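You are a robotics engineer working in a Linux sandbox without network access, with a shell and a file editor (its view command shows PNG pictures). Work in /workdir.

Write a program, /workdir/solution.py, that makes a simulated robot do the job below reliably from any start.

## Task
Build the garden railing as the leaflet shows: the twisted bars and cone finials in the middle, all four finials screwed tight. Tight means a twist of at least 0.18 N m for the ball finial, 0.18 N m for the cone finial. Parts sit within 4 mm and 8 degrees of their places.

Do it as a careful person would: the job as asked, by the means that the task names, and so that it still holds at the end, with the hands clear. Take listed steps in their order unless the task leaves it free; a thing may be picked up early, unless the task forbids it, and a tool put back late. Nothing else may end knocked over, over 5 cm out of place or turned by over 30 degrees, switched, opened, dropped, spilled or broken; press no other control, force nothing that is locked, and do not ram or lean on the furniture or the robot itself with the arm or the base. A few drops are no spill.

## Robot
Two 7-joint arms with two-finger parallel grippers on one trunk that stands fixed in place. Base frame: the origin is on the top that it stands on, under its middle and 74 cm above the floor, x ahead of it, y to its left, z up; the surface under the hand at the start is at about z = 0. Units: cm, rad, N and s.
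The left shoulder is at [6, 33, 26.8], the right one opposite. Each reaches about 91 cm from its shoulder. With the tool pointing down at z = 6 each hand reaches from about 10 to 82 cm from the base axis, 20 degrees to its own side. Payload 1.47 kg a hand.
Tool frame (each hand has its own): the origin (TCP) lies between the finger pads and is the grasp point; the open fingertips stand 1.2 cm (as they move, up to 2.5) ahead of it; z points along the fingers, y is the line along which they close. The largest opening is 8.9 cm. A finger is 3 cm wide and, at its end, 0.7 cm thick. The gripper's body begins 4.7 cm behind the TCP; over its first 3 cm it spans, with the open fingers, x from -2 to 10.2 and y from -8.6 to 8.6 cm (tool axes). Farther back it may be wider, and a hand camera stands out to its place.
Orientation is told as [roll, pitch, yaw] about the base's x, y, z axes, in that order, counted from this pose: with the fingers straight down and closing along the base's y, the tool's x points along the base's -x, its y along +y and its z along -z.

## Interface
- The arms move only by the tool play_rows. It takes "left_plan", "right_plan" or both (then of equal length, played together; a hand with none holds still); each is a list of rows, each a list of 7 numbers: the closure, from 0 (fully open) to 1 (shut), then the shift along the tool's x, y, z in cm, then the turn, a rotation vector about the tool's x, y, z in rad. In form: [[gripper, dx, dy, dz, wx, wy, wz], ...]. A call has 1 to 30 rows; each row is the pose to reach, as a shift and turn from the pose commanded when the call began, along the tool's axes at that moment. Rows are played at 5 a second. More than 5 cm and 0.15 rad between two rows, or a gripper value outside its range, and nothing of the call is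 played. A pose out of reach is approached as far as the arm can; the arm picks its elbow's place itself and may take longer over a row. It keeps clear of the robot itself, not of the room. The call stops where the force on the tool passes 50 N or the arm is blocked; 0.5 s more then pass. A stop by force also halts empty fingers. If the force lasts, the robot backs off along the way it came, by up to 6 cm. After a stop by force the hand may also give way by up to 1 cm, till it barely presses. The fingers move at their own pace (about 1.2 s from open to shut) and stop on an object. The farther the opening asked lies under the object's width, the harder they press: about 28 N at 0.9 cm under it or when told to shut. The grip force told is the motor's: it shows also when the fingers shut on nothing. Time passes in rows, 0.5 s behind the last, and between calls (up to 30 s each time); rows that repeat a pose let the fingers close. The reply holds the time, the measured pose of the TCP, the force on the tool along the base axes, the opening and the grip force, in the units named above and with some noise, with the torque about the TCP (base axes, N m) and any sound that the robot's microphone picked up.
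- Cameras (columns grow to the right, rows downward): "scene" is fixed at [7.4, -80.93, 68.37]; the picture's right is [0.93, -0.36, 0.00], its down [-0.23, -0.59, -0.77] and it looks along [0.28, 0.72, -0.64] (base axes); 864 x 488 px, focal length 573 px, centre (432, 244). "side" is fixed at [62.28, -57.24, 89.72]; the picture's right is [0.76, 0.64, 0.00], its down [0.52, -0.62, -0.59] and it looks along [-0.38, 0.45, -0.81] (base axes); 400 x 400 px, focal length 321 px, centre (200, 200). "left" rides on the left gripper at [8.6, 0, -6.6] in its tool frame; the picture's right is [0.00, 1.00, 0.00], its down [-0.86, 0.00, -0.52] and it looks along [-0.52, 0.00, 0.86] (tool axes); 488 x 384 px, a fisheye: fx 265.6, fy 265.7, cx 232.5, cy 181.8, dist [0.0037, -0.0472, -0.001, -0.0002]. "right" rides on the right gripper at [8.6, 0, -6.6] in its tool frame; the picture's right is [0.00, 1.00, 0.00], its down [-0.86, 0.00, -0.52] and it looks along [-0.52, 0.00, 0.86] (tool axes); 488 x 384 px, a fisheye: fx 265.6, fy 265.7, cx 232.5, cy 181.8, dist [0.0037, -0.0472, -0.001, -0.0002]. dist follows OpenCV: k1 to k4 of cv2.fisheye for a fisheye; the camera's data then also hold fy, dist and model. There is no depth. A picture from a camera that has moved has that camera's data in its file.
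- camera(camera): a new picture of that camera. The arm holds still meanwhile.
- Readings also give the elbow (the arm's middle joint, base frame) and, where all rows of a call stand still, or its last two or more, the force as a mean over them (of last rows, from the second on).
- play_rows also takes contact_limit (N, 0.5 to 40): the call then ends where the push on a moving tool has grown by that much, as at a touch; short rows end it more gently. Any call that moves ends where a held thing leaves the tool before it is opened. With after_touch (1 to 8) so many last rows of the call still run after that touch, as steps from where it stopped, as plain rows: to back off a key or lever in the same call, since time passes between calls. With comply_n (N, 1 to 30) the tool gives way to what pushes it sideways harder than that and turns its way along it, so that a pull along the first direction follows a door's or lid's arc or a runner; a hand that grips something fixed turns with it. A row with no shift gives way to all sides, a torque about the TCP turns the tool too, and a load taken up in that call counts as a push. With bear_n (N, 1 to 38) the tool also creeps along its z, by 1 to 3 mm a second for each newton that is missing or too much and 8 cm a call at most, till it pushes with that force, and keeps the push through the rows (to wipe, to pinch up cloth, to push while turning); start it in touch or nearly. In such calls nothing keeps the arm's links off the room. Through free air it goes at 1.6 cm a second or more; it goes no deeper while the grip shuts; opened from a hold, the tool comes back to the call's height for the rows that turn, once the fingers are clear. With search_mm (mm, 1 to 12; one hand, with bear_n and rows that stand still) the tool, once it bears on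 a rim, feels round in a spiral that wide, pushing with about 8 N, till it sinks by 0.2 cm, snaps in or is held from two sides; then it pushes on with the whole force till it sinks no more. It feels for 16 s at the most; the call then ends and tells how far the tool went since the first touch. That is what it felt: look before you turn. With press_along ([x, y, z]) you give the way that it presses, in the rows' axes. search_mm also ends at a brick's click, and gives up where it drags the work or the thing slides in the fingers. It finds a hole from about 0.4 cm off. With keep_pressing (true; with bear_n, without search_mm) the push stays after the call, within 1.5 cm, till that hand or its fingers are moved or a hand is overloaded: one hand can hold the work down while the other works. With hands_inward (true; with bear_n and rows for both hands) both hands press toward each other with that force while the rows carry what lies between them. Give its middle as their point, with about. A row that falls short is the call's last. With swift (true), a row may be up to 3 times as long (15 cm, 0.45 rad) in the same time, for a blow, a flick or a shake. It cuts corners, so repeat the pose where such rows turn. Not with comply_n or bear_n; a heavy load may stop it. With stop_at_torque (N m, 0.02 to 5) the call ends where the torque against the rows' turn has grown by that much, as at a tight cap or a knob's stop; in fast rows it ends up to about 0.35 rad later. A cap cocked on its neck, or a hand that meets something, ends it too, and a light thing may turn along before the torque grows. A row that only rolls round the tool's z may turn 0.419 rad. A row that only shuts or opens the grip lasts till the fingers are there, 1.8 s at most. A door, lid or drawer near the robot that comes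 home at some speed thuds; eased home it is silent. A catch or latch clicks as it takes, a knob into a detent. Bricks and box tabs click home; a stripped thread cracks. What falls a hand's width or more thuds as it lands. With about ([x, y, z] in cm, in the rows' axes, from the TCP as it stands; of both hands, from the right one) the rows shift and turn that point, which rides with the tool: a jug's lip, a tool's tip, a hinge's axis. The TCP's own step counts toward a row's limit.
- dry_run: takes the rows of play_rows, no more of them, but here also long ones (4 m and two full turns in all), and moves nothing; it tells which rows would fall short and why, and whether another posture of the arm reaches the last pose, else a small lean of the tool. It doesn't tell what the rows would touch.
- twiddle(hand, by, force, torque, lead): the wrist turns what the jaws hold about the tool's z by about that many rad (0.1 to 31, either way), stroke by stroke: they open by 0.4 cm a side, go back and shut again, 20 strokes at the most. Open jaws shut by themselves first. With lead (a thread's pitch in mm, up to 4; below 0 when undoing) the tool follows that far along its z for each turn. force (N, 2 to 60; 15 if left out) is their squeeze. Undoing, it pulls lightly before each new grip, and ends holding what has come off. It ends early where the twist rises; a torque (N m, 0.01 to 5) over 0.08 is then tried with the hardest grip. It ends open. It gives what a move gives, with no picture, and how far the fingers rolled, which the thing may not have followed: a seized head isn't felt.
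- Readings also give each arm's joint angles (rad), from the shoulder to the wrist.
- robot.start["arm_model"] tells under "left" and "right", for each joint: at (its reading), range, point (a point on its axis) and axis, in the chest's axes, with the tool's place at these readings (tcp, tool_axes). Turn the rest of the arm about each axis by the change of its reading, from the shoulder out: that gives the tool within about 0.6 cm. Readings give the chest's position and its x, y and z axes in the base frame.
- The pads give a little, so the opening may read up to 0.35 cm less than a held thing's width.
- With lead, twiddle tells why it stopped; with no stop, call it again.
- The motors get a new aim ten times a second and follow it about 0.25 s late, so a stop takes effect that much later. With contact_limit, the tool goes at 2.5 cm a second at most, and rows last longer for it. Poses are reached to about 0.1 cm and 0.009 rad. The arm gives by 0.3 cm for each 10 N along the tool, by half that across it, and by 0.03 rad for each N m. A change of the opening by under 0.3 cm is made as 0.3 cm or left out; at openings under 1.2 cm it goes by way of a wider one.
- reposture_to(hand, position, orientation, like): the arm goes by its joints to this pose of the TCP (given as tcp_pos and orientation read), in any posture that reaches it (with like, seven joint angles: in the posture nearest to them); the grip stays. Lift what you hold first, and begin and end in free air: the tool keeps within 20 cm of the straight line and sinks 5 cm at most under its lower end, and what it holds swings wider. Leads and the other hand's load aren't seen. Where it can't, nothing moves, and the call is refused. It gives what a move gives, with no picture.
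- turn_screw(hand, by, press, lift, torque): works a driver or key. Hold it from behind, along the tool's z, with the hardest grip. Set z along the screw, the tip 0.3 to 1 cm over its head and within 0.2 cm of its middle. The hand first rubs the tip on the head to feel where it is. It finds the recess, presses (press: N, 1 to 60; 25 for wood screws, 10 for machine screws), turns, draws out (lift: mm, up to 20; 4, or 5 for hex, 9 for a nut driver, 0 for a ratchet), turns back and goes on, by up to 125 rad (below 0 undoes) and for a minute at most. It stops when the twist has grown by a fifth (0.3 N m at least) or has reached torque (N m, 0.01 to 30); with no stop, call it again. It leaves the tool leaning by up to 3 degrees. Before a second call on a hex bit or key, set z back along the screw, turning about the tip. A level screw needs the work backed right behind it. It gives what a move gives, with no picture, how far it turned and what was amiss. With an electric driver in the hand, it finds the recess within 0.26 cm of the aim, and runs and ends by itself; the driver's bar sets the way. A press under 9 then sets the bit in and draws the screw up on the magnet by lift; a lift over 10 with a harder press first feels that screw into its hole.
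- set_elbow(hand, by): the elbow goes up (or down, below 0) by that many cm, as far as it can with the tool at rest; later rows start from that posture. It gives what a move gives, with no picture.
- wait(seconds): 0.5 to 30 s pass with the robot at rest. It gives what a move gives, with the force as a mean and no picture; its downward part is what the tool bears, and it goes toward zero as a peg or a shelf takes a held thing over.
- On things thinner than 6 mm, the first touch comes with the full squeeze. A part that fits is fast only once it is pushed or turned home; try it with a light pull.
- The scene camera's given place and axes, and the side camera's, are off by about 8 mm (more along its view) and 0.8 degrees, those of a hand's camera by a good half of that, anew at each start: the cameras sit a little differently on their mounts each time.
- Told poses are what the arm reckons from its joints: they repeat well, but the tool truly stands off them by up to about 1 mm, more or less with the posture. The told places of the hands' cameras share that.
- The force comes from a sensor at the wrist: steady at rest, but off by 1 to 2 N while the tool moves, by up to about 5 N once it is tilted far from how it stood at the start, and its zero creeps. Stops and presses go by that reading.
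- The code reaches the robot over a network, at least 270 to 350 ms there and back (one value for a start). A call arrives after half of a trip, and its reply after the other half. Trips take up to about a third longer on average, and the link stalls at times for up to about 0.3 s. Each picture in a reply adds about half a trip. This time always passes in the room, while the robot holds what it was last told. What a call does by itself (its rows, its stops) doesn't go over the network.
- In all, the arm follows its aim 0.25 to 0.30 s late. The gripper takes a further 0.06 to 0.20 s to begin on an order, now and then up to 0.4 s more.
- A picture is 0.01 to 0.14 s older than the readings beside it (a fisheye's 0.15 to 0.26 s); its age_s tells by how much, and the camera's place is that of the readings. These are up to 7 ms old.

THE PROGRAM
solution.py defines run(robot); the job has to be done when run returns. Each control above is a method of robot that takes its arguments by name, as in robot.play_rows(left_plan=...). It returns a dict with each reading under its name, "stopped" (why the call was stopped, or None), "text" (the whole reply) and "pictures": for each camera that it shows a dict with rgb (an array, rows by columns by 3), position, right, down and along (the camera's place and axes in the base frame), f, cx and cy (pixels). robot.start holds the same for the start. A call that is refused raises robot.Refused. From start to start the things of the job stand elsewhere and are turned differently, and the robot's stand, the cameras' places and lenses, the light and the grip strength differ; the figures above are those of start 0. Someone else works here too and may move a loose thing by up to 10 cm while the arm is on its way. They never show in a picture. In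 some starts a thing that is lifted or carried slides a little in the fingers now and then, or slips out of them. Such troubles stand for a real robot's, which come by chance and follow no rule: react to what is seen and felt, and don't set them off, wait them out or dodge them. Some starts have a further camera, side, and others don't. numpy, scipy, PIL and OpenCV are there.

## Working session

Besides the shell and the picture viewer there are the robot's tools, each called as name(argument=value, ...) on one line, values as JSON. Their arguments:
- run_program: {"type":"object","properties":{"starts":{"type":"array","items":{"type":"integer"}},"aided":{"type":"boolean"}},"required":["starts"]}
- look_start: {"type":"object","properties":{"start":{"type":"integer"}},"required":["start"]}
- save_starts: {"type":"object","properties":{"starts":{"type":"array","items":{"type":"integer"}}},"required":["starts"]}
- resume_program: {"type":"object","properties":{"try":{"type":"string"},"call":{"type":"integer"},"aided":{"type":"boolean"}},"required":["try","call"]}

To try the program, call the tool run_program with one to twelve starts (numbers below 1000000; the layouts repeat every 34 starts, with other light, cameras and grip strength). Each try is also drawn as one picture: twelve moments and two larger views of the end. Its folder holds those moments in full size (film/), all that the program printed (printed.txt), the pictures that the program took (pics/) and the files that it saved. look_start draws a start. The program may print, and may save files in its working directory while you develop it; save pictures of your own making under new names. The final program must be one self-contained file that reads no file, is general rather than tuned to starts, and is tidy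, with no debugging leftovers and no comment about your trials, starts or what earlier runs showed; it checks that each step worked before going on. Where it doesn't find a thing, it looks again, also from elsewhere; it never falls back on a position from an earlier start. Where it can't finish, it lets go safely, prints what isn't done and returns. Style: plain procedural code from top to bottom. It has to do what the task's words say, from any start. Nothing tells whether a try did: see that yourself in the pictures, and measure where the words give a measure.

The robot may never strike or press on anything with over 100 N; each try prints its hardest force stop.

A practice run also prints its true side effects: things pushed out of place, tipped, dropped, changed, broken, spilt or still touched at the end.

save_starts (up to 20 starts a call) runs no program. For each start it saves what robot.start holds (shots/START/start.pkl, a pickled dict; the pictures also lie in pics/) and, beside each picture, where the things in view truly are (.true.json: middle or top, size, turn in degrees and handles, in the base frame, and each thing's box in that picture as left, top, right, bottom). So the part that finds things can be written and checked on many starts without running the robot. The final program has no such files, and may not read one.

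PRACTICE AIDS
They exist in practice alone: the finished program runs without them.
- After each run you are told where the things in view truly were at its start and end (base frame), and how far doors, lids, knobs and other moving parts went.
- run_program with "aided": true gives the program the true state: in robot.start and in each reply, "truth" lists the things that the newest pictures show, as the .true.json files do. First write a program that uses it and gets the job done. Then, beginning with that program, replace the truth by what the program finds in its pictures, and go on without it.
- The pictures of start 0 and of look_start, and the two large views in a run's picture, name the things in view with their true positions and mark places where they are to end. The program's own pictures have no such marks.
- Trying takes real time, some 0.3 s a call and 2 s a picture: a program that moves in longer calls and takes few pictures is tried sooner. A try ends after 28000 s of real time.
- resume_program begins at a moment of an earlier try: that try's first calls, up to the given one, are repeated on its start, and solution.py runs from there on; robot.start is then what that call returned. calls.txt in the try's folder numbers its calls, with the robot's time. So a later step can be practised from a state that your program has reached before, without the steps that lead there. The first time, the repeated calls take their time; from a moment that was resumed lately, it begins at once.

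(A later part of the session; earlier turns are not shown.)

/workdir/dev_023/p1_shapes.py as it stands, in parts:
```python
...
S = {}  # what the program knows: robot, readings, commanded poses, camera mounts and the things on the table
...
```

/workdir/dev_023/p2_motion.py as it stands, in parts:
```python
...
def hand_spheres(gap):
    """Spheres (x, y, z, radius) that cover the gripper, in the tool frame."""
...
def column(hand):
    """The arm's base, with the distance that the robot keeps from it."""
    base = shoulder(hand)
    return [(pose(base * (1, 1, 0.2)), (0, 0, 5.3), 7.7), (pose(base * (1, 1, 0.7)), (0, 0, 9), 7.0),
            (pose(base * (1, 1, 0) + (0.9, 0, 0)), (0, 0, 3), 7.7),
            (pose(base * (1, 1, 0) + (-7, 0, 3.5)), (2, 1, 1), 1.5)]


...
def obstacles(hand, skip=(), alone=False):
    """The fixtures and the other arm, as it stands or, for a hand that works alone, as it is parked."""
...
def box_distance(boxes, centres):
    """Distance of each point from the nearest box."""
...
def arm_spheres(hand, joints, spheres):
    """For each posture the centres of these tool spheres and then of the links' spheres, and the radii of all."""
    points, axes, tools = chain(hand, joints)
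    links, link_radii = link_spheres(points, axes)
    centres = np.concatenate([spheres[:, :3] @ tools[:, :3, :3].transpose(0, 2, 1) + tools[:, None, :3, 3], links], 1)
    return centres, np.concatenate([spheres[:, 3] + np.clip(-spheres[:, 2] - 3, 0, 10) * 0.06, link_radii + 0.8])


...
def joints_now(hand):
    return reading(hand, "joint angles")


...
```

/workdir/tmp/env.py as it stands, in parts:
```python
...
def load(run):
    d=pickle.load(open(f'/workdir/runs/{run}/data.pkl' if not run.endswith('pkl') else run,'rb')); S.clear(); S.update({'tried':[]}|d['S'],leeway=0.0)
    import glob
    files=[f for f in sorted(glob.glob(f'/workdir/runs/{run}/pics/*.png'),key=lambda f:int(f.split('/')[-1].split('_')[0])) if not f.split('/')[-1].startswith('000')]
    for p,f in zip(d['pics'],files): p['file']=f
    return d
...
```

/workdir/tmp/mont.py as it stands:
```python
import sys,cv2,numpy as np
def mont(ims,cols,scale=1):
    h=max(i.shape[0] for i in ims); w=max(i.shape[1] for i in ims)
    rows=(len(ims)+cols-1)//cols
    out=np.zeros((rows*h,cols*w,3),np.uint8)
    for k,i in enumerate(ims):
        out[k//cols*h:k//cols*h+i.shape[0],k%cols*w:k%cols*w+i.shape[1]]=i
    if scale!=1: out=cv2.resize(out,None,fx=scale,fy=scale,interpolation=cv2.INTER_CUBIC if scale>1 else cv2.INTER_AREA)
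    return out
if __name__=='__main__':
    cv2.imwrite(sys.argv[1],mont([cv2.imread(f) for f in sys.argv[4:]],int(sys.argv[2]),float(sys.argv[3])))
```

run_program(starts=[341,342,344,347,348,349,351,355,356,358], aided=true)

```text
start 341: the program ran to its end; ended at 2727 s after 985 calls; force stops 1, the hardest at 57 N; side effects: none; picture: runs/023_start341/film.png
truly, at the start (base frame, cm): foot rail middle [27.6, -2.4, 2.3], turned 165.0 degrees; plain bar middle [44.4, 28.5, 10.3], turned -125.0 degrees; copper knuckle middle [30.1, -47.5, 1.5], turned 139.0 degrees; twisted bar middle [47.3, 32.7, 10.3], turned -125.0 degrees; copper knuckle middle [23.8, -21.0, 1.5], turned -26.0 degrees; twisted bar middle [41.6, 24.4, 10.3], turned -125.0 degrees; copper knuckle middle [22.1, -35.3, 1.5], turned -33.0 degrees; plain bar middle [38.7, 20.3, 10.3], turned -125.0 degrees; copper knuckle middle [8.8, -17.1, 1.5], turned 156.0 degrees; straight rail middle [39.1, -35.0, 1.6], turned -97.0 degrees; scrolled rail middle [48.0, -45.6, 1.6], turned 96.0 degrees; ball finial middle [16.1, 14.7, 1.2], turned 28.0 degrees; cone finial middle [18.9, 33.3, 1.2], turned 23.0 degrees; cone finial middle [27.2, 13.6, 1.2], turned -164.0 degrees; ball finial middle [24.7, 27.9, 2.0], turned -68.0 degrees; bar block middle [43.0, 26.5, 2.0], turned -125.0 degrees
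truly, at the end (base frame, cm): foot rail middle [27.6, -2.4, 2.3], turned 165.0 degrees; plain bar middle [16.0, 0.7, 10.7], turned -108.0 degrees; copper knuckle middle [39.2, -5.5, 17.0], turned 94.0 degrees; twisted bar middle [31.5, -3.4, 10.7], turned -107.0 degrees; copper knuckle middle [31.5, -3.4, 17.0], turned 139.0 degrees; twisted bar middle [23.7, -1.4, 10.7], turned 73.0 degrees; copper knuckle middle [16.1, 0.7, 17.0], turned -78.0 degrees; plain bar middle [39.2, -5.5, 10.7], turned 73.0 degrees; copper knuckle middle [23.8, -1.4, 17.0], turned 111.0 degrees; straight rail middle [27.6, -2.3, 15.1], turned 165.0 degrees; scrolled rail middle [27.7, -2.3, 20.1], turned -15.0 degrees; ball finial middle [16.0, 0.7, 21.3], turned 136.0 degrees; cone finial middle [31.5, -3.4, 22.0], turned 57.0 degrees; cone finial middle [23.7, -1.4, 22.0], turned 51.0 degrees; ball finial middle [39.2, -5.5, 21.3], turned -170.0 degrees
the cone finial has left the fingers; looking again
the part has left the fingers; looking again
The railing is built and all four finials are tight.
real time 3771 cpu 234 MB 236

start 342: the program ran to its end; ended at 2524 s after 924 calls; force stops 0; side effects: none; picture: runs/023_start342/film.png
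truly, at the start (base frame, cm): foot rail middle [28.2, -7.7, 2.3], turned -89.0 degrees; plain bar middle [44.4, 19.4, 10.3], turned -93.0 degrees; copper knuckle middle [41.6, -17.6, 1.5], turned -9.0 degrees; twisted bar middle [44.7, 24.4, 10.3], turned -93.0 degrees; copper knuckle middle [33.1, -38.1, 1.5], turned -131.0 degrees; twisted bar middle [44.1, 14.5, 10.3], turned -93.0 degrees; copper knuckle middle [40.3, -55.7, 1.5], turned 53.0 degrees; plain bar middle [43.8, 9.5, 10.3], turned -93.0 degrees; copper knuckle middle [12.3, -1.9, 1.5], turned -8.0 degrees; straight rail middle [42.9, -37.2, 1.6], turned -71.0 degrees; scrolled rail middle [18.2, -52.3, 1.6], turned 88.0 degrees; ball finial middle [12.2, 17.8, 1.2], turned 169.0 degrees; cone finial middle [17.3, 33.4, 2.8], turned -129.0 degrees; cone finial middle [27.4, 15.5, 1.2], turned 103.0 degrees; ball finial middle [15.2, 25.4, 2.0], turned -56.0 degrees; railing leaflet middle [65.3, 3.3, 13.3], turned -86.0 degrees
truly, at the end (base frame, cm): foot rail middle [28.2, -7.7, 2.3], turned -89.0 degrees; plain bar middle [28.1, 4.3, 10.7], turned -2.0 degrees; copper knuckle middle [28.4, -19.7, 17.0], turned -129.0 degrees; twisted bar middle [28.3, -11.7, 10.7], turned 179.0 degrees; copper knuckle middle [28.0, 4.4, 17.0], turned 109.0 degrees; twisted bar middle [28.2, -3.7, 10.7], turned 179.0 degrees; copper knuckle middle [28.3, -11.7, 17.0], turned 144.0 degrees; plain bar middle [28.4, -19.7, 10.7], turned 179.0 degrees; copper knuckle middle [28.2, -3.7, 17.0], turned -127.0 degrees; straight rail middle [28.2, -7.6, 15.1], turned 91.0 degrees; scrolled rail middle [28.3, -7.6, 20.1], turned -89.0 degrees; ball finial middle [28.1, 4.3, 21.3], turned 59.0 degrees; cone finial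 middle [28.3, -11.7, 22.0], turned -150.0 degrees; cone finial middle [28.2, -3.7, 22.0], turned 36.0 degrees; ball finial middle [28.4, -19.7, 21.3], turned -57.0 degrees
The railing is built and all four finials are tight.
real time 3438 cpu 160 MB 247

start 344: the program ran to its end; ended at 2585 s after 987 calls; force stops 0; side effects: none; picture: runs/023_start344/film.png
truly, at the start (base frame, cm): foot rail middle [23.5, -12.0, 2.3], turned -90.0 degrees; plain bar middle [42.3, 9.9, 10.3], turned -86.0 degrees; copper knuckle middle [9.9, -2.1, 1.5], turned 33.0 degrees; twisted bar middle [42.0, 14.9, 10.3], turned -86.0 degrees; copper knuckle middle [39.1, -11.0, 1.5], turned 74.0 degrees; twisted bar middle [42.7, 4.9, 10.3], turned -86.0 degrees; copper knuckle middle [29.5, -45.3, 1.5], turned -29.0 degrees; plain bar middle [43.0, -0.1, 10.3], turned -86.0 degrees; copper knuckle middle [24.3, -56.0, 1.5], turned 136.0 degrees; straight rail middle [36.8, -36.5, 1.6], turned -80.0 degrees; scrolled rail middle [43.1, -35.4, 2.8], turned -80.0 degrees; ball finial middle [21.2, 12.9, 1.2], turned 137.0 degrees; cone finial middle [22.8, 33.1, 1.2], turned -140.0 degrees; cone finial middle [29.5, 11.5, 1.2], turned 67.0 degrees; ball finial middle [23.6, 22.1, 2.0], turned -77.0 degrees; bar block middle [42.5, 7.4, 2.0], turned -86.0 degrees
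truly, at the end (base frame, cm): foot rail middle [23.5, -12.0, 2.3], turned -90.0 degrees; plain bar middle [23.5, 0.0, 10.7], turned -3.0 degrees; copper knuckle middle [23.5, 0.0, 17.0], turned -170.0 degrees; twisted bar middle [23.5, -16.0, 10.7], turned 178.0 degrees; copper knuckle middle [23.5, -24.0, 17.0], turned 74.0 degrees; twisted bar middle [23.5, -8.0, 10.7], turned -2.0 degrees; copper knuckle middle [23.4, -8.0, 17.0], turned 90.0 degrees; plain bar middle [23.5, -24.0, 10.7], turned -2.0 degrees; copper knuckle middle [23.4, -16.0, 17.0], turned -75.0 degrees; straight rail middle [23.5, -12.0, 15.1], turned 90.0 degrees; scrolled rail middle [23.4, -12.0, 20.1], turned -90.0 degrees; ball finial middle [23.5, 0.0, 21.3], turned -87.0 degrees; cone finial middle [23.5, -8.0, 22.0], turned 156.0 degrees; cone finial middle [23.5, -16.0, 22.0], turned 157.0 degrees; ball finial middle [23.5, -24.0, 21.3], turned 123.0 degrees
the ball finial is not where it was; looking again
The railing is built and all four finials are tight.
real time 3384 cpu 161 MB 241

start 347: the program ran to its end; ended at 2341 s after 836 calls; force stops 0; side effects: none; picture: runs/023_start347/film.png
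truly, at the start (base frame, cm): foot rail middle [22.7, -27.0, 2.3], turned 86.0 degrees; plain bar middle [43.8, 17.9, 10.3], turned -123.0 degrees; copper knuckle middle [37.3, -23.4, 1.5], turned 30.0 degrees; twisted bar middle [46.6, 22.1, 10.3], turned -123.0 degrees; copper knuckle middle [44.4, -25.5, 1.5], turned -136.0 degrees; twisted bar middle [41.1, 13.7, 10.3], turned -123.0 degrees; copper knuckle middle [31.8, -50.2, 1.5], turned 99.0 degrees; plain bar middle [38.3, 9.6, 10.3], turned -123.0 degrees; copper knuckle middle [10.0, -62.6, 1.5], turned -103.0 degrees; straight rail middle [40.1, -47.9, 1.6], turned -92.0 degrees; scrolled rail middle [46.5, -48.1, 2.8], turned -92.0 degrees; ball finial middle [14.8, 9.2, 2.0], turned -57.0 degrees; cone finial middle [16.3, 27.2, 1.2], turned -147.0 degrees; cone finial middle [24.3, 1.9, 1.2], turned -60.0 degrees; ball finial middle [24.2, 9.1, 2.0], turned -80.0 degrees; rail rest middle [43.3, -48.0, 0.6], turned -92.0 degrees
truly, at the end (base frame, cm): foot rail middle [22.7, -27.1, 2.3], turned 86.0 degrees; plain bar middle [21.9, -39.0, 10.7], turned 174.0 degrees; copper knuckle middle [21.9, -39.0, 17.0], turned 177.0 degrees; twisted bar middle [23.0, -23.1, 10.7], turned -6.0 degrees; copper knuckle middle [22.4, -31.1, 17.0], turned 164.0 degrees; twisted bar middle [22.4, -31.1, 10.7], turned -6.0 degrees; copper knuckle middle [23.0, -23.1, 17.0], turned 97.0 degrees; plain bar middle [23.5, -15.1, 10.7], turned -97.0 degrees; copper knuckle middle [23.6, -15.1, 17.0], turned 103.0 degrees; straight rail middle [22.7, -27.1, 15.1], turned -94.0 degrees; scrolled rail middle [22.7, -27.1, 20.1], turned -94.0 degrees; ball finial middle [23.5, -15.1, 21.3], turned -65.0 degrees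; cone finial middle [23.0, -23.1, 22.0], turned 149.0 degrees; cone finial middle [22.4, -31.1, 22.0], turned -89.0 degrees; ball finial middle [21.9, -39.0, 21.3], turned 68.0 degrees
the knuckle is not where it was; looking again
The railing is built and all four finials are tight.
real time 3194 cpu 100 MB 237

start 348: the program ran to its end; ended at 2753 s after 1026 calls; force stops 0; side effects: none; picture: runs/023_start348/film.png
truly, at the start (base frame, cm): foot rail middle [24.5, -1.0, 2.3], turned 4.0 degrees; plain bar middle [34.7, 27.2, 10.3], turned -66.0 degrees; copper knuckle middle [50.9, -16.1, 1.5], turned -141.0 degrees; twisted bar middle [32.6, 31.7, 10.3], turned -66.0 degrees; copper knuckle middle [5.7, -20.0, 1.5], turned -32.0 degrees; twisted bar middle [36.7, 22.6, 10.3], turned -66.0 degrees; copper knuckle middle [17.6, -60.1, 1.5], turned 127.0 degrees; plain bar middle [38.8, 18.1, 10.3], turned -66.0 degrees; copper knuckle middle [14.0, -17.8, 1.5], turned 62.0 degrees; straight rail middle [31.9, -37.5, 1.6], turned -108.0 degrees; scrolled rail middle [42.4, -27.3, 2.5], turned 75.0 degrees; ball finial middle [18.7, 21.7, 2.0], turned -76.0 degrees; cone finial middle [18.6, 30.7, 2.8], turned -85.0 degrees; cone finial middle [22.4, 15.2, 1.2], turned -100.0 degrees; ball finial middle [13.3, 24.9, 2.0], turned -92.0 degrees; bar block middle [35.7, 24.9, 2.0], turned -66.0 degrees
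truly, at the end (base frame, cm): foot rail middle [24.5, -1.0, 2.3], turned 4.0 degrees; plain bar middle [36.5, -0.2, 10.7], turned 91.0 degrees; copper knuckle middle [12.6, -1.8, 17.0], turned 74.0 degrees; twisted bar middle [20.5, -1.3, 10.7], turned 92.0 degrees; copper knuckle middle [36.5, -0.2, 17.0], turned -59.0 degrees; twisted bar middle [28.5, -0.8, 10.7], turned -88.0 degrees; copper knuckle middle [20.4, -1.3, 17.0], turned -109.0 degrees; plain bar middle [12.5, -1.8, 10.7], turned -88.0 degrees; copper knuckle middle [28.4, -0.8, 17.0], turned -174.0 degrees; straight rail middle [24.5, -1.0, 15.1], turned -176.0 degrees; scrolled rail middle [24.5, -1.0, 20.1], turned -176.0 degrees; ball finial middle [12.5, -1.8, 21.3], turned -128.0 degrees; cone finial middle [20.5, -1.3, 22.0], turned -9.0 degrees; cone finial middle [28.5, -0.8, 22.0], turned -42.0 degrees; ball finial middle [36.5, -0.2, 21.3], turned 28.0 degrees
the scrolled rail has left the fingers; looking again
The cone finial does not show in its seat; looking for it on the table.
The railing is built and all four finials are tight.
real time 3661 cpu 188 MB 246

start 349: the program ran to its end; ended at 2871 s after 1099 calls; force stops 0; side effects: none; picture: runs/023_start349/film.png
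truly, at the start (base frame, cm): foot rail middle [32.3, -0.2, 2.3], turned -177.0 degrees; plain bar middle [35.0, 26.5, 10.3], turned -90.0 degrees; copper knuckle middle [61.9, -28.5, 1.5], turned -135.0 degrees; twisted bar middle [35.0, 31.5, 10.3], turned -90.0 degrees; copper knuckle middle [25.7, -30.7, 1.5], turned -15.0 degrees; twisted bar middle [35.0, 21.5, 10.3], turned -90.0 degrees; copper knuckle middle [22.7, -15.7, 1.5], turned -147.0 degrees; plain bar middle [35.0, 16.5, 10.3], turned -90.0 degrees; copper knuckle middle [5.9, -18.6, 1.5], turned 67.0 degrees; straight rail middle [38.3, -39.9, 1.6], turned -74.0 degrees; scrolled rail middle [41.7, -29.6, 2.7], turned -72.0 degrees; ball finial middle [45.5, 16.9, 1.2], turned -145.0 degrees; cone finial middle [19.8, 31.1, 2.8], turned -77.0 degrees; cone finial middle [16.4, 11.5, 1.2], turned 61.0 degrees; ball finial middle [22.5, 17.6, 1.2], turned 99.0 degrees; railing leaflet middle [63.0, 2.7, 13.3], turned -92.0 degrees
truly, at the end (base frame, cm): foot rail middle [32.3, -0.2, 2.3], turned -177.0 degrees; plain bar middle [20.3, -0.8, 10.7], turned 91.0 degrees; copper knuckle middle [20.3, -0.8, 17.0], turned 78.0 degrees; twisted bar middle [28.3, -0.4, 10.7], turned 91.0 degrees; copper knuckle middle [36.3, 0.0, 17.0], turned -72.0 degrees; twisted bar middle [36.3, 0.0, 10.7], turned -89.0 degrees; copper knuckle middle [28.3, -0.5, 17.0], turned 7.0 degrees; plain bar middle [44.2, 0.4, 10.7], turned 91.0 degrees; copper knuckle middle [44.3, 0.4, 17.0], turned 44.0 degrees; straight rail middle [32.3, -0.2, 15.1], turned 3.0 degrees; scrolled rail middle [32.2, -0.2, 20.1], turned -177.0 degrees; ball finial middle [44.2, 0.4, 21.3], turned -25.0 degrees; cone finial middle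 [28.3, -0.4, 22.0], turned -3.0 degrees; cone finial middle [36.3, 0.0, 22.0], turned -172.0 degrees; ball finial middle [20.3, -0.8, 21.3], turned -27.0 degrees
the railing is not where it was; looking again
there is no way for the scrolled rail; trying another way to put it down
The railing is built and all four finials are tight.
real time 3770 cpu 205 MB 247

start 351: the program ran to its end; ended at 2358 s after 898 calls; force stops 0; side effects: none; picture: runs/023_start351/film.png
truly, at the start (base frame, cm): foot rail middle [27.8, -15.7, 2.3], turned -12.0 degrees; plain bar middle [34.5, 11.1, 10.3], turned -60.0 degrees; copper knuckle middle [2.7, -43.0, 1.5], turned 5.0 degrees; twisted bar middle [32.0, 15.5, 10.3], turned -60.0 degrees; copper knuckle middle [29.4, -33.0, 1.5], turned 67.0 degrees; twisted bar middle [37.0, 6.8, 10.3], turned -60.0 degrees; copper knuckle middle [58.1, -46.3, 1.5], turned 80.0 degrees; plain bar middle [39.6, 2.5, 10.3], turned -60.0 degrees; copper knuckle middle [19.5, -57.2, 1.5], turned -44.0 degrees; straight rail middle [38.6, -42.3, 1.6], turned -91.0 degrees; scrolled rail middle [28.0, -66.5, 1.6], turned 87.0 degrees; ball finial middle [16.6, 5.0, 2.0], turned -81.0 degrees; cone finial middle [16.4, 23.2, 1.2], turned 93.0 degrees; cone finial middle [14.9, -1.2, 1.2], turned 73.0 degrees; ball finial middle [12.7, 11.5, 1.2], turned 122.0 degrees; railing leaflet middle [60.6, -19.3, 13.3], turned -88.0 degrees
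truly, at the end (base frame, cm): foot rail middle [27.8, -15.7, 2.3], turned -12.0 degrees; plain bar middle [39.5, -18.2, 10.7], turned -104.0 degrees; copper knuckle middle [16.0, -13.2, 17.0], turned -68.0 degrees; twisted bar middle [31.7, -16.6, 10.7], turned -104.0 degrees; copper knuckle middle [23.9, -14.9, 17.0], turned 54.0 degrees; twisted bar middle [23.8, -14.9, 10.7], turned 76.0 degrees; copper knuckle middle [31.7, -16.6, 17.0], turned 156.0 degrees; plain bar middle [16.0, -13.2, 10.7], turned -105.0 degrees; copper knuckle middle [39.5, -18.3, 17.0], turned -87.0 degrees; straight rail middle [27.7, -15.7, 15.1], turned -12.0 degrees; scrolled rail middle [27.8, -15.7, 20.1], turned -12.0 degrees; ball finial middle [39.5, -18.2, 21.3], turned -125.0 degrees; cone finial middle [23.8, -14.9, 22.0], turned 171.0 degrees; cone finial middle [31.7, -16.6, 22.0], turned 175.0 degrees; ball finial middle [16.0, -13.2, 21.3], turned 136.0 degrees
The railing is built and all four finials are tight.
real time 3325 cpu 134 MB 270

start 355: the program ran to its end; ended at 2712 s after 975 calls; force stops 0; side effects: none; picture: runs/023_start355/film.png
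truly, at the start (base frame, cm): foot rail middle [26.1, -6.7, 2.3], turned -13.0 degrees; plain bar middle [47.9, 24.9, 10.3], turned -100.0 degrees; copper knuckle middle [7.0, -20.6, 1.5], turned -65.0 degrees; twisted bar middle [48.8, 29.8, 10.3], turned -100.0 degrees; copper knuckle middle [31.5, -52.4, 1.5], turned -137.0 degrees; twisted bar middle [47.0, 20.0, 10.3], turned -100.0 degrees; copper knuckle middle [12.1, -46.7, 1.5], turned 58.0 degrees; plain bar middle [46.2, 15.1, 10.3], turned -100.0 degrees; copper knuckle middle [54.6, -40.4, 1.5], turned 59.0 degrees; straight rail middle [37.6, -37.4, 1.6], turned -85.0 degrees; scrolled rail middle [44.0, -36.8, 2.8], turned -85.0 degrees; ball finial middle [25.0, 11.7, 2.0], turned -73.0 degrees; cone finial middle [16.3, 30.6, 1.2], turned -140.0 degrees; cone finial middle [19.5, 9.5, 1.2], turned 0.0 degrees; ball finial middle [37.0, 26.5, 2.0], turned -58.0 degrees; bar block middle [47.5, 22.4, 2.0], turned -100.0 degrees
truly, at the end (base frame, cm): foot rail middle [26.1, -6.7, 2.3], turned -13.0 degrees; plain bar middle [14.4, -4.0, 10.7], turned -105.0 degrees; copper knuckle middle [14.5, -4.0, 17.0], turned 11.0 degrees; twisted bar middle [30.0, -7.6, 10.7], turned -105.0 degrees; copper knuckle middle [30.1, -7.6, 17.0], turned 30.0 degrees; twisted bar middle [22.2, -5.8, 10.7], turned -105.0 degrees; copper knuckle middle [22.2, -5.7, 17.0], turned -45.0 degrees; plain bar middle [37.8, -9.4, 10.7], turned -105.0 degrees; copper knuckle middle [37.8, -9.3, 17.0], turned -164.0 degrees; straight rail middle [26.1, -6.7, 15.1], turned -13.0 degrees; scrolled rail middle [26.1, -6.7, 20.1], turned 167.0 degrees; ball finial middle [14.4, -4.0, 21.3], turned 126.0 degrees; cone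 finial middle [22.2, -5.8, 22.0], turned 83.0 degrees; cone finial middle [30.0, -7.6, 22.0], turned -63.0 degrees; ball finial middle [37.8, -9.4, 21.3], turned 107.0 degrees
the cone finial is not where it was; looking again
The railing is built and all four finials are tight.
real time 3586 cpu 140 MB 260

start 356: the program ran to its end; ended at 2693 s after 994 calls; force stops 0; side effects: none; picture: runs/023_start356/film.png
truly, at the start (base frame, cm): foot rail middle [26.2, -12.2, 2.3], turned 0.0 degrees; plain bar middle [45.0, 17.0, 10.3], turned -106.0 degrees; copper knuckle middle [21.5, -55.6, 1.5], turned -63.0 degrees; twisted bar middle [46.3, 21.8, 10.3], turned -106.0 degrees; copper knuckle middle [56.3, -48.7, 1.5], turned -175.0 degrees; twisted bar middle [43.6, 12.2, 10.3], turned -106.0 degrees; copper knuckle middle [26.8, -29.3, 1.5], turned 174.0 degrees; plain bar middle [42.2, 7.4, 10.3], turned -106.0 degrees; copper knuckle middle [22.0, -69.1, 1.5], turned -20.0 degrees; straight rail middle [43.6, -39.4, 1.6], turned -94.0 degrees; scrolled rail middle [34.2, -54.5, 1.6], turned -92.0 degrees; ball finial middle [30.2, 1.1, 1.2], turned -59.0 degrees; cone finial middle [13.4, 9.1, 1.2], turned -2.0 degrees; cone finial middle [16.0, 2.3, 1.2], turned -64.0 degrees; ball finial middle [26.7, 20.7, 1.2], turned -8.0 degrees; bar block middle [44.3, 14.6, 2.0], turned -106.0 degrees
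truly, at the end (base frame, cm): foot rail middle [26.2, -12.2, 2.3], turned 0.0 degrees; plain bar middle [14.3, -12.2, 10.7], turned -92.0 degrees; copper knuckle middle [30.2, -12.2, 17.0], turned 26.0 degrees; twisted bar middle [22.2, -12.2, 10.7], turned 88.0 degrees; copper knuckle middle [14.2, -12.1, 17.0], turned -78.0 degrees; twisted bar middle [30.2, -12.3, 10.7], turned 88.0 degrees; copper knuckle middle [38.2, -12.3, 17.0], turned -19.0 degrees; plain bar middle [38.2, -12.3, 10.7], turned 178.0 degrees; copper knuckle middle [22.2, -12.2, 17.0], turned 13.0 degrees; straight rail middle [26.3, -12.2, 15.1], turned 180.0 degrees; scrolled rail middle [26.3, -12.2, 20.1], turned 0.0 degrees; ball finial middle [14.3, -12.2, 21.3], turned 168.0 degrees; cone finial middle [22.2, -12.2, 22.0], turned 6.0 degrees; cone finial middle [30.2, -12.3, 22.0], turned 154.0 degrees; ball finial middle [38.2, -12.3, 21.3], turned 86.0 degrees
the knuckle has left the fingers; looking again
the ball finial has left the fingers; looking again
the part has left the fingers; looking again
The railing is built and all four finials are tight.
real time 3543 cpu 154 MB 241

start 358: the program ran to its end; ended at 2258 s after 845 calls; force stops 0; side effects: none; picture: runs/023_start358/film.png
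truly, at the start (base frame, cm): foot rail middle [21.8, -6.9, 2.3], turned -89.0 degrees; plain bar middle [38.3, 15.8, 10.3], turned -104.0 degrees; copper knuckle middle [33.5, -19.3, 1.5], turned -5.0 degrees; twisted bar middle [39.5, 20.7, 10.3], turned -104.0 degrees; copper knuckle middle [17.5, -27.4, 1.5], turned -147.0 degrees; twisted bar middle [37.2, 11.0, 10.3], turned -104.0 degrees; copper knuckle middle [54.4, -30.3, 1.5], turned -175.0 degrees; plain bar middle [36.0, 6.1, 10.3], turned -104.0 degrees; copper knuckle middle [29.2, -49.0, 1.5], turned -132.0 degrees; straight rail middle [39.2, -34.9, 1.6], turned -87.0 degrees; scrolled rail middle [45.6, -34.6, 2.8], turned -87.0 degrees; ball finial middle [13.0, 18.8, 1.2], turned 11.0 degrees; cone finial middle [37.8, 37.5, 2.8], turned -57.0 degrees; cone finial middle [23.4, 12.3, 2.8], turned -101.0 degrees; ball finial middle [30.9, 32.2, 1.2], turned -106.0 degrees; bar block middle [37.8, 13.4, 2.0], turned -104.0 degrees
truly, at the end (base frame, cm): foot rail middle [21.8, -6.9, 2.3], turned -89.0 degrees; plain bar middle [21.9, -18.9, 10.7], turned 178.0 degrees; copper knuckle middle [21.8, -11.0, 17.0], turned -124.0 degrees; twisted bar middle [21.8, -10.9, 10.7], turned -1.0 degrees; copper knuckle middle [21.6, 5.1, 17.0], turned -26.0 degrees; twisted bar middle [21.7, -2.9, 10.7], turned 179.0 degrees; copper knuckle middle [22.0, -18.9, 17.0], turned -175.0 degrees; plain bar middle [21.6, 5.1, 10.7], turned 88.0 degrees; copper knuckle middle [21.7, -2.9, 17.0], turned -102.0 degrees; straight rail middle [21.8, -7.0, 15.1], turned -89.0 degrees; scrolled rail middle [21.8, -6.9, 20.1], turned -89.0 degrees; ball finial middle [21.9, -18.9, 21.3], turned 90.0 degrees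; cone finial middle [21.8, -10.9, 22.0], turned -171.0 degrees; cone finial middle [21.7, -2.9, 22.0], turned 87.0 degrees; ball finial middle [21.6, 5.1, 21.3], turned 60.0 degrees
The railing is built and all four finials are tight.
real time 3109 cpu 143 MB 232
```

```bash
cd /workdir; grep -n "MOVE\|ASTRAY\|PLAN\|no route\|option failed\|refused" runs/023_start341/log.txt | cut -c1-330 | tail -50
```

```text
199:[706 p71] MOVE [31.54, -3.49, 18.31] [-0.001, -0.001, 2.882] F [-0.5, 0.4, 0.8] gap 2.64
204:[711 p72] PLAN knuckle 4.0 left 4.1 1.2   [  8.836 -17.125   0.   ] 0.0
216:[768 p76] MOVE [23.91, -1.45, 18.51] [0.002, -0.302, 2.88] F [-0.4, 0.5, 0.8] gap 2.64
221:[774 p77] PLAN knuckle 12.0 right 3.1 1.2   [ 22.128 -35.239   0.   ] 0.0
234:[820 p81] MOVE [16.29, 0.64, 18.44] [-0.002, -0.299, 2.887] F [-1.4, -0.7, 0.5] gap 2.64
239:[826 p82] PLAN scrolled 0.0 right 6.8 0   [ 47.98  -45.614   0.   ] 0.0
252:[874 p87] MOVE [27.67, -2.27, 21.52] [-0.002, 0.007, 2.885] F [-0.6, -0.9, -5.2] gap 2.4
257:[880 p88] PLAN cone -4.0 left 0.9 2.4 stop rough [17.798 35.758  1.699] 1.76
263:[933 p90] MOVE [41.38, 48.54, 2.73] [0.002, -0.499, 1.043] F [-0.2, -0.1, 0.2] gap 5.64
267:[945 p92] PLAN cone -4.0 left 3.9 0 stop  [43.615 47.276  1.699] 1.76
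272:[991 p94] MOVE [50.86, 47.09, 2.46] [0.002, 1.119, -1.049] F [0.3, 0.1, 0.5] gap 2.68
274:[995 p94] PLAN cone -4.0 left 6.9 0   [50.  48.5  0. ] 0.0
284:[1037 p98] MOVE [30.81, -3.24, 23.68] [-0.003, -0.002, 1.314] F [-0.1, -0.1, 0.9] gap 2.56
291:[1057 p100] MOVE [31.5, -3.41, 23.48] [0.005, 0.002, 1.316] F [-0.5, 0.4, 0.7] gap 2.56
304:[1304 p101] MOVE [30.72, -3.25, 23.38] [-0.002, 0.002, 2.868] F [0.0, 0.2, 0.3] gap 2.56 stopped in row 17 (left hand): the torque grew by the amount asked; the commanded pose is now the measured one
306:[1315 p101] MOVE [30.83, -3.27, 23.34] [0.0, 0.002, 2.85] F [-0.2, 0.2, 0.3] gap 2.56 stopped in row 18 (left hand): the torque grew by the amount asked; the commanded pose is now the measured one
311:[1322 p102] PLAN cone 4.0 left 1.0 0.0 stop rough [27.897 10.995  1.699] 1.76
316:[1353 p104] MOVE [27.23, 12.99, 8.33] [0.0, 0.0, 1.857] F [0.2, -0.1, 0.2] gap 0.0 stopped in row 6 (left hand): the held thing left the tool; the commanded pose is now the measured one
317:[1353 p104] ASTRAY the cone finial has left the fingers 
332:[1401 p114] PLAN cone 4.0 right 1.1 0 stop  [31.38  11.49   1.699] 1.76
339:[1457 p116] MOVE [23.66, -15.5, 2.45] [-0.005, 1.121, -0.007] F [-1.3, 0.0, 0.5] gap 2.68
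341:[1461 p116] PLAN cone 4.0 left 6.3 0   [ 22.  -15.5   0. ] 0.0
352:[1509 p120] MOVE [24.2, -1.56, 23.73] [-0.001, -0.002, 1.312] F [0.1, -0.1, 0.5] gap 2.52
371:[1773 p123] MOVE [24.31, -1.32, 23.37] [0.002, 0.001, -3.11] F [0.2, -0.5, 0.2] gap 2.68 stopped in row 3 (left hand): the torque grew by the amount asked; the commanded pose is now the measured one
373:[1779 p123] MOVE [24.31, -1.3, 23.34] [0.003, 0.001, -3.115] F [0.4, -0.8, 0.1] gap 2.68 stopped in row 3 (left hand): the torque grew by the amount asked; the commanded pose is now the measured one
378:[1785 p124] PLAN ball -12.0 left 2.6 1.2 stop  [24.672 27.872  0.   ] 0.0
383:[1835 p126] MOVE [41.82, 48.21, 4.35] [0.002, -0.3, 1.047] F [-0.5, 0.2, 0.1] gap 2.56
385:[1840 p126] PLAN ball -12.0 left 5.1 0   [42.  48.5  0. ] 0.0
395:[1878 p130] MOVE [38.57, -5.36, 24.62] [-0.002, 0.0, 1.309] F [-0.3, 0.0, -0.1] gap 2.52
414:[2151 p133] MOVE [38.53, -5.45, 23.91] [0.0, 0.004, -3.108] F [0.2, 0.0, 0.0] gap 2.64 stopped in row 3 (left hand): the torque grew by the amount asked; the commanded pose is now the measured one
416:[2156 p133] MOVE [38.53, -5.45, 23.91] [0.002, 0.0, -3.107] F [0.1, 0.0, 0.0] gap 2.64 stopped in row 3 (left hand): the torque grew by the amount asked; the commanded pose is now the measured one
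421:[2162 p134] PLAN ball 12.0 left 1.7 0 stop  [15.227 16.437  1.219] 1.52
422:[2184 p134] MOVE [18.13, 11.3, 13.94] [0.016, -0.239, 2.059] F [-0.6, 4.1, 3.9] gap 5.32 stops so far: 1, the hardest at 57 N stopped in row 5 (left hand): the force on the tool passed its limit at 57 N (the readings are from after the stop); the commanded pose is now the mea
423:[2184 p134] option failed [17.486 12.184 10.604] 0.07230258369445819
424:[2184 p134] PLAN ball 12.0 left 1.7 2.4 stop  [15.227 16.437  1.219] 1.52
430:[2220 p136] refused [ 0.8 -0.1  0.   2.6  0.2  1.3 -0.4] [-0.1  0.6  0.   1.7 -0.5  1.6  2.7]
431:[2224 p136] MOVE [27.59, 18.16, 9.29] [-0.272, -0.391, 3.066] F [0.1, 1.1, -0.3] gap 0.0 stops so far: 1, the hardest at 57 N stopped (left hand): the held thing left the tool; the commanded pose is now the measured one
432:[2224 p136] no route
433:[2224 p136] ASTRAY the part has left the fingers 
446:[2278 p146] PLAN ball 12.0 right 0.6 0.8 stop rough [21.036 18.912  1.219] 1.52
451:[2325 p148] refused [ 1.2  0.   0.1  1.3 -0.   1.8  1.6] [-0.2 -0.6  0.6  1.7  0.4  2.  -1.7]
452:[2343 p148] MOVE [21.57, -14.77, 2.82] [0.002, 0.0, -1.044] F [-0.1, -0.1, -0.1] gap 2.64 stops so far: 1, the hardest at 57 N
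456:[2365 p150] PLAN ball 12.0 right 2.6 0 stop  [ 21.038 -13.703   1.219] 1.52
461:[2406 p152] MOVE [39.21, -56.15, 3.61] [0.003, -0.564, 2.616] F [-1.4, -0.1, 0.2] gap 2.64 stops so far: 1, the hardest at 57 N
463:[2410 p152] PLAN ball 12.0 right 5.1 0   [ 38.  -55.5   0. ] 0.0
473:[2452 p156] MOVE [16.58, 0.68, 24.62] [0.002, 0.002, -1.833] F [-0.1, -0.4, 0.1] gap 2.68 stops so far: 1, the hardest at 57 N
480:[2473 p158] MOVE [16.15, 0.82, 24.78] [0.002, -0.002, -1.84] F [0.5, -0.2, -1.7] gap 2.68 stops so far: 1, the hardest at 57 N
483:[2480 p158] MOVE [16.22, 0.77, 24.42] [-0.019, -0.002, -1.829] F [-1.4, -1.4, -1.3] gap 2.68 the right tool went since the first touch: [0.07, -0.08, -0.19] stops so far: 1, the hardest at 57 N stopped in row 3 (right hand): it sank and bears again, or is held from two sides; the commanded pose is now the measured one
495:[2708 p159] MOVE [16.63, 0.64, 23.88] [0.002, 0.003, 2.992] F [-0.5, -1.0, -0.5] gap 2.56 stops so far: 1, the hardest at 57 N stopped in row 11 (right hand): the torque grew by the amount asked; the commanded pose is now the measured one
497:[2716 p159] MOVE [16.61, 0.67, 23.86] [0.002, 0.003, 2.985] F [-0.9, -1.4, -0.3] gap 2.56 stops so far: 1, the hardest at 57 N stopped in row 11 (right hand): the torque grew by the amount asked; the commanded pose is now the measured one
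```

```bash
cd /workdir && grep -n "ASTRAY\|PLAN\|no route\|option failed\|refused" runs/023_start349/log.txt | cut -c1-200 | tail -50; echo; grep -n "ASTRAY\|PLAN\|no route\|option failed\|refused" runs/023_start348/log.txt | cut -c1-200 | tail -22
```

```text
64:[174 p30] PLAN twisted -4.0 left 7.2 0   [35.003 31.524  0.8  ] 0.0
83:[265 p36] PLAN twisted 4.0 left 6.7 0   [35.025 21.494  0.8  ] 0.0
102:[343 p42] PLAN plain -12.0 left 7.0 0   [34.983 26.534  0.8  ] 0.0
121:[423 p48] PLAN plain 12.0 left 7.0 0   [34.969 16.489  0.8  ] 0.0
140:[499 p54] PLAN straight 0.0 right 6.1 0   [ 38.269 -39.89    1.215] 0.0
159:[558 p60] PLAN knuckle -12.0 right 5.7 0   [ 61.886 -28.459   0.   ] 0.0
176:[621 p65] PLAN knuckle -4.0 left 5.2 0   [ 22.658 -15.804   0.   ] 0.0
194:[684 p70] PLAN knuckle 4.0 left 4.2 1.2   [ 25.705 -30.782   0.   ] 0.0
214:[743 p75] PLAN knuckle 12.0 left 2.9 2.4   [  5.91  -18.572   0.   ] 0.0
234:[819 p80] PLAN scrolled 0.0 left 6.8 0   [ 41.613 -29.705   1.191] 0.1
364:[1082 p96] ASTRAY the railing is not where it was 
383:[1145 p106] PLAN scrolled 0.0 right 6.8 0   [ 38.238 -15.777   0.016] 0.0
401:[1194 p112] PLAN cone -4.0 left 3.1 1.0 stop rough [19.874 31.03   0.   ] 0.0
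411:[1261 p116] PLAN cone -4.0 left 6.9 0   [41.929 48.332  0.   ] 0.0
448:[1578 p124] PLAN cone 4.0 right 1.3 0.0 stop rough [14.046 12.77   1.699] 1.76
458:[1640 p128] PLAN cone 4.0 right 3.9 0 stop  [ 36.958 -13.63    1.699] 1.76
463:[1660 p130] refused [ 0.4  0.  -0.1  2.5  0.7  0.9  0.8] [-0.4  0.6  0.5  2.   0.3  1.5 -2.7]
466:[1679 p130] PLAN cone 4.0 right 6.8 0   [ 34.  -19.5   0. ] 0.0
503:[1972 p138] PLAN ball -12.0 right 1.1 0.0 stop rough [20.555 17.225  1.219] 1.52
513:[2049 p142] PLAN ball -12.0 left 2.6 0 stop  [16.363 17.516  1.219] 1.52
521:[2102 p144] PLAN ball -12.0 left 5.1 0   [42.  48.5  0. ] 0.0
560:[2440 p152] PLAN ball 12.0 left 1.1 0.0 stop rough [46.711 15.266  1.219] 1.52
569:[2498 p156] PLAN ball 12.0 left 2.6 0 stop  [50.051 34.517  1.219] 1.52
576:[2538 p158] PLAN ball 12.0 left 5.1 0   [46.  44.5  0. ] 0.0

107:[376 p42] PLAN plain -12.0 left 6.5 0   [38.749 18.01   0.8  ] 0.0
127:[465 p48] PLAN plain 12.0 left 7.0 0   [34.616 27.085  0.8  ] 0.0
146:[546 p54] PLAN straight 0.0 right 4.8 0   [ 31.87  -37.568   1.22 ] 0.0
165:[609 p60] PLAN knuckle -12.0 right 5.5 0   [ 50.812 -16.213   0.   ] 0.0
182:[672 p65] PLAN knuckle -4.0 right 5.5 0   [ 17.536 -60.117   0.   ] 0.0
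199:[742 p70] PLAN knuckle 4.0 right 3.7 1.2   [ 13.957 -17.926   0.   ] 0.0
216:[805 p75] PLAN knuckle 12.0 right 2.3 2.4   [  5.736 -20.086   0.   ] 0.0
233:[868 p80] PLAN scrolled 0.0 right 6.7 0   [ 42.4   -27.417   0.972] 0.07
239:[886 p82] ASTRAY the scrolled rail has left the fingers 
257:[936 p92] PLAN scrolled 0.0 right 6.3 0   [ 44.73  -28.121   0.121] 0.0
276:[997 p98] PLAN cone -4.0 left 2.1 1.3 stop rough [18.574 30.621  0.   ] 0.0
286:[1064 p102] PLAN cone -4.0 left 6.9 0   [45.922 40.43   0.   ] 0.0
322:[1380 p110] PLAN cone 4.0 left 1.2 0.0 stop rough [25.052 14.683  1.699] 1.76
331:[1436 p114] PLAN cone 4.0 left 3.4 0 stop  [45.931 38.358  1.699] 1.76
338:[1483 p116] PLAN cone 4.0 left 6.9 0   [50.  36.5  0. ] 0.0
373:[1600 p132] PLAN cone 4.0 right -0.1 0.0 stop rough [23.589 13.914  1.699] 1.76
382:[1666 p136] PLAN cone 4.0 right 3.9 0 stop  [ 42.839 -21.354   1.699] 1.76
389:[1708 p138] PLAN cone 4.0 right 6.9 0   [ 54.  -35.5   0. ] 0.0
426:[2008 p146] PLAN ball -12.0 right 2.6 1.2 stop  [18.7   21.728  0.   ] 0.0
433:[2054 p148] PLAN ball -12.0 right 4.6 0   [22.  12.5  0. ] 0.0
470:[2368 p156] PLAN ball 12.0 left 1.8 2.4 stop  [13.295 24.877  0.   ] 0.0
478:[2420 p158] PLAN ball 12.0 right 3.9 0   [18.  16.5  0. ] 0.0
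```

```bash
cd /workdir && cat > tmp/z1.py <<'EOF'
exec(open('/workdir/tmp/env.py').read())
d=load('023_start341'); S['failed']=[]
L=[l for l in d['log'] if 'clock' in l]
for l in L:
    if 2160<l['clock']<2200:
        print(l['clock'],l['call'],l['left_tcp_pos'],l['left_orientation'],l['left_contact_force'],l['left_joint angles'],(l['stopped'] or '')[:60])
        if l['stopped']: print(l['text'][-700:]); print(np.array(l['args']['left_plan']).round(2)); bad=l
S['reply']=bad; hand='left'; S['parked']={'left':False,'right':True}
S['things']=[t for t in S['things'] if not(t['kind']=='ball' and t['seat'][0,3]>0)]
spheres=hand_spheres(5.3); boxes=obstacles(hand)+column(hand)
c,r=arm_spheres(hand,joints_now(hand)[None],spheres)
for k,b in enumerate(boxes):
    dd=(box_distance([b],c)[0]-r)[:-6 if k>=len(boxes)-4 else None]
    if dd.min()<2.5: print(k,b[0][:3,3].round(1),b[1],b[2],dd.min().round(2),dd.argmin()-len(spheres),c[0,dd.argmin()].round(1),spheres[dd.argmin()] if dd.argmin()<len(spheres) else '')
EOF
python3 tmp/z1.py; ls runs/023_start341/film
```

```text
2160.1 play_rows [38.51, -5.47, 29.67] [0.002, 0.0, -3.105] [-0.2, 0.1, -0.4] [0.925, 0.082, -0.058, 1.747, 0.005, 1.311, 0.901] 
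2162.0 reposture_to [42.36, -1.95, 30.44] [0.003, -0.298, -2.328] [-0.2, 0.2, -0.1] [0.618, 0.099, 0.014, 1.721, 0.302, 1.365, 1.377] 
2179.6 play_rows [42.34, -1.97, 30.44] [0.003, -0.298, -2.33] [-0.4, 0.3, -0.2] [0.62, 0.099, 0.012, 1.721, 0.302, 1.365, 1.375] 
2182.3 reposture_to [17.5, 12.19, 27.99] [0.0, -0.403, 2.059] [-0.1, 0.3, -0.3] [1.035, -0.471, 0.028, 2.311, 0.003, 1.703, -0.024] 
2184.3 play_rows [18.13, 11.3, 13.94] [0.016, -0.239, 2.059] [-0.6, 4.1, 3.9] [1.009, -0.454, 0.044, 2.71, 0.03, 1.124, -0.051] stopped in row 5 (left hand): the force on the tool passed i
ow: [1.5, 39.71, 55.39]
right_tcp_pos: [42.95, -33.05, 70.54]
right_orientation: [0.78, -0.593, -1.058]
right_contact_force: [1.0, -0.9, -0.1]
right_wrist_torque: [0.08, 0.05, 0.1]
right_finger_gap: 5.16
right_finger_force: 0.0
right_joint angles: [-0.017, -0.599, 0.007, 1.6, 0.012, 1.199, -2.342]
right_elbow: [-6.2, -32.8, 53.98]
left joints allow a turn about the tool's z of: [4.189, -4.014]
chest position: [0.0, -0.03, 26.81]
chest axes: [[1.0, -0.0003, 0.0], [0.0003, 1.0, 0.0], [0.0, 0.0, 1.0]]
stops so far: 1, the hardest at 57 N
stopped in row 5 (left hand): the force on the tool passed its limit at 57 N (the readings are from after the stop); the commanded pose is now the measured one
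[[ 0.4   1.35  0.    3.2  -0.   -0.    0.  ]
 [ 0.4   2.71  0.    6.41 -0.   -0.    0.  ]
 [ 0.4   4.06  0.    9.61 -0.   -0.    0.  ]
 [ 0.4   5.42  0.   12.82 -0.   -0.    0.  ]
 [ 0.4   6.77  0.   16.02 -0.   -0.    0.  ]]
15 [23.8 -1.3 17.2] (0, 0, 2.65) 0.45 0.71 -3 [23.   2.3 18.8] [ 8.8  0.  -7.1  2.3]
20 [27.6 -2.3 18.9] (14, 1.2, 0.4) 0 -0.43 -3 [23.   2.3 18.8] [ 8.8  0.  -7.1  2.3]
22 [13.7  1.4 20.1] (1.2, 1.2, 1.6) 0 2.47 -14 [16.5  7.8 23.8] [  0.    3.2 -10.    3.2]
23 [27.6 -2.3 15.1] (13.8, 1.2, 0.4) 0 1.39 -3 [23.   2.3 18.8] [ 8.8  0.  -7.1  2.3]
27 [23.8 -1.3 17. ] (0, 0, 0.4) 1.35 0.07 -3 [23.   2.3 18.8] [ 8.8  0.  -7.1  2.3]
32 [23.8 -1.3 20.9] (0, 0, 0.8) 1.3 0.08 -3 [23.   2.3 18.8] [ 8.8  0.  -7.1  2.3]
33 [23.8 -1.3 23.3] (0, 0, 0.9) 0.7 1.91 -3 [23.   2.3 18.8] [ 8.8  0.  -7.1  2.3]
00_0s.png
01_73s.png
02_150s.png
03_247s.png
04_390s.png
05_602s.png
06_916s.png
07_1150s.png
08_1422s.png
09_1776s.png
10_2328s.png
11_2727s.png
```

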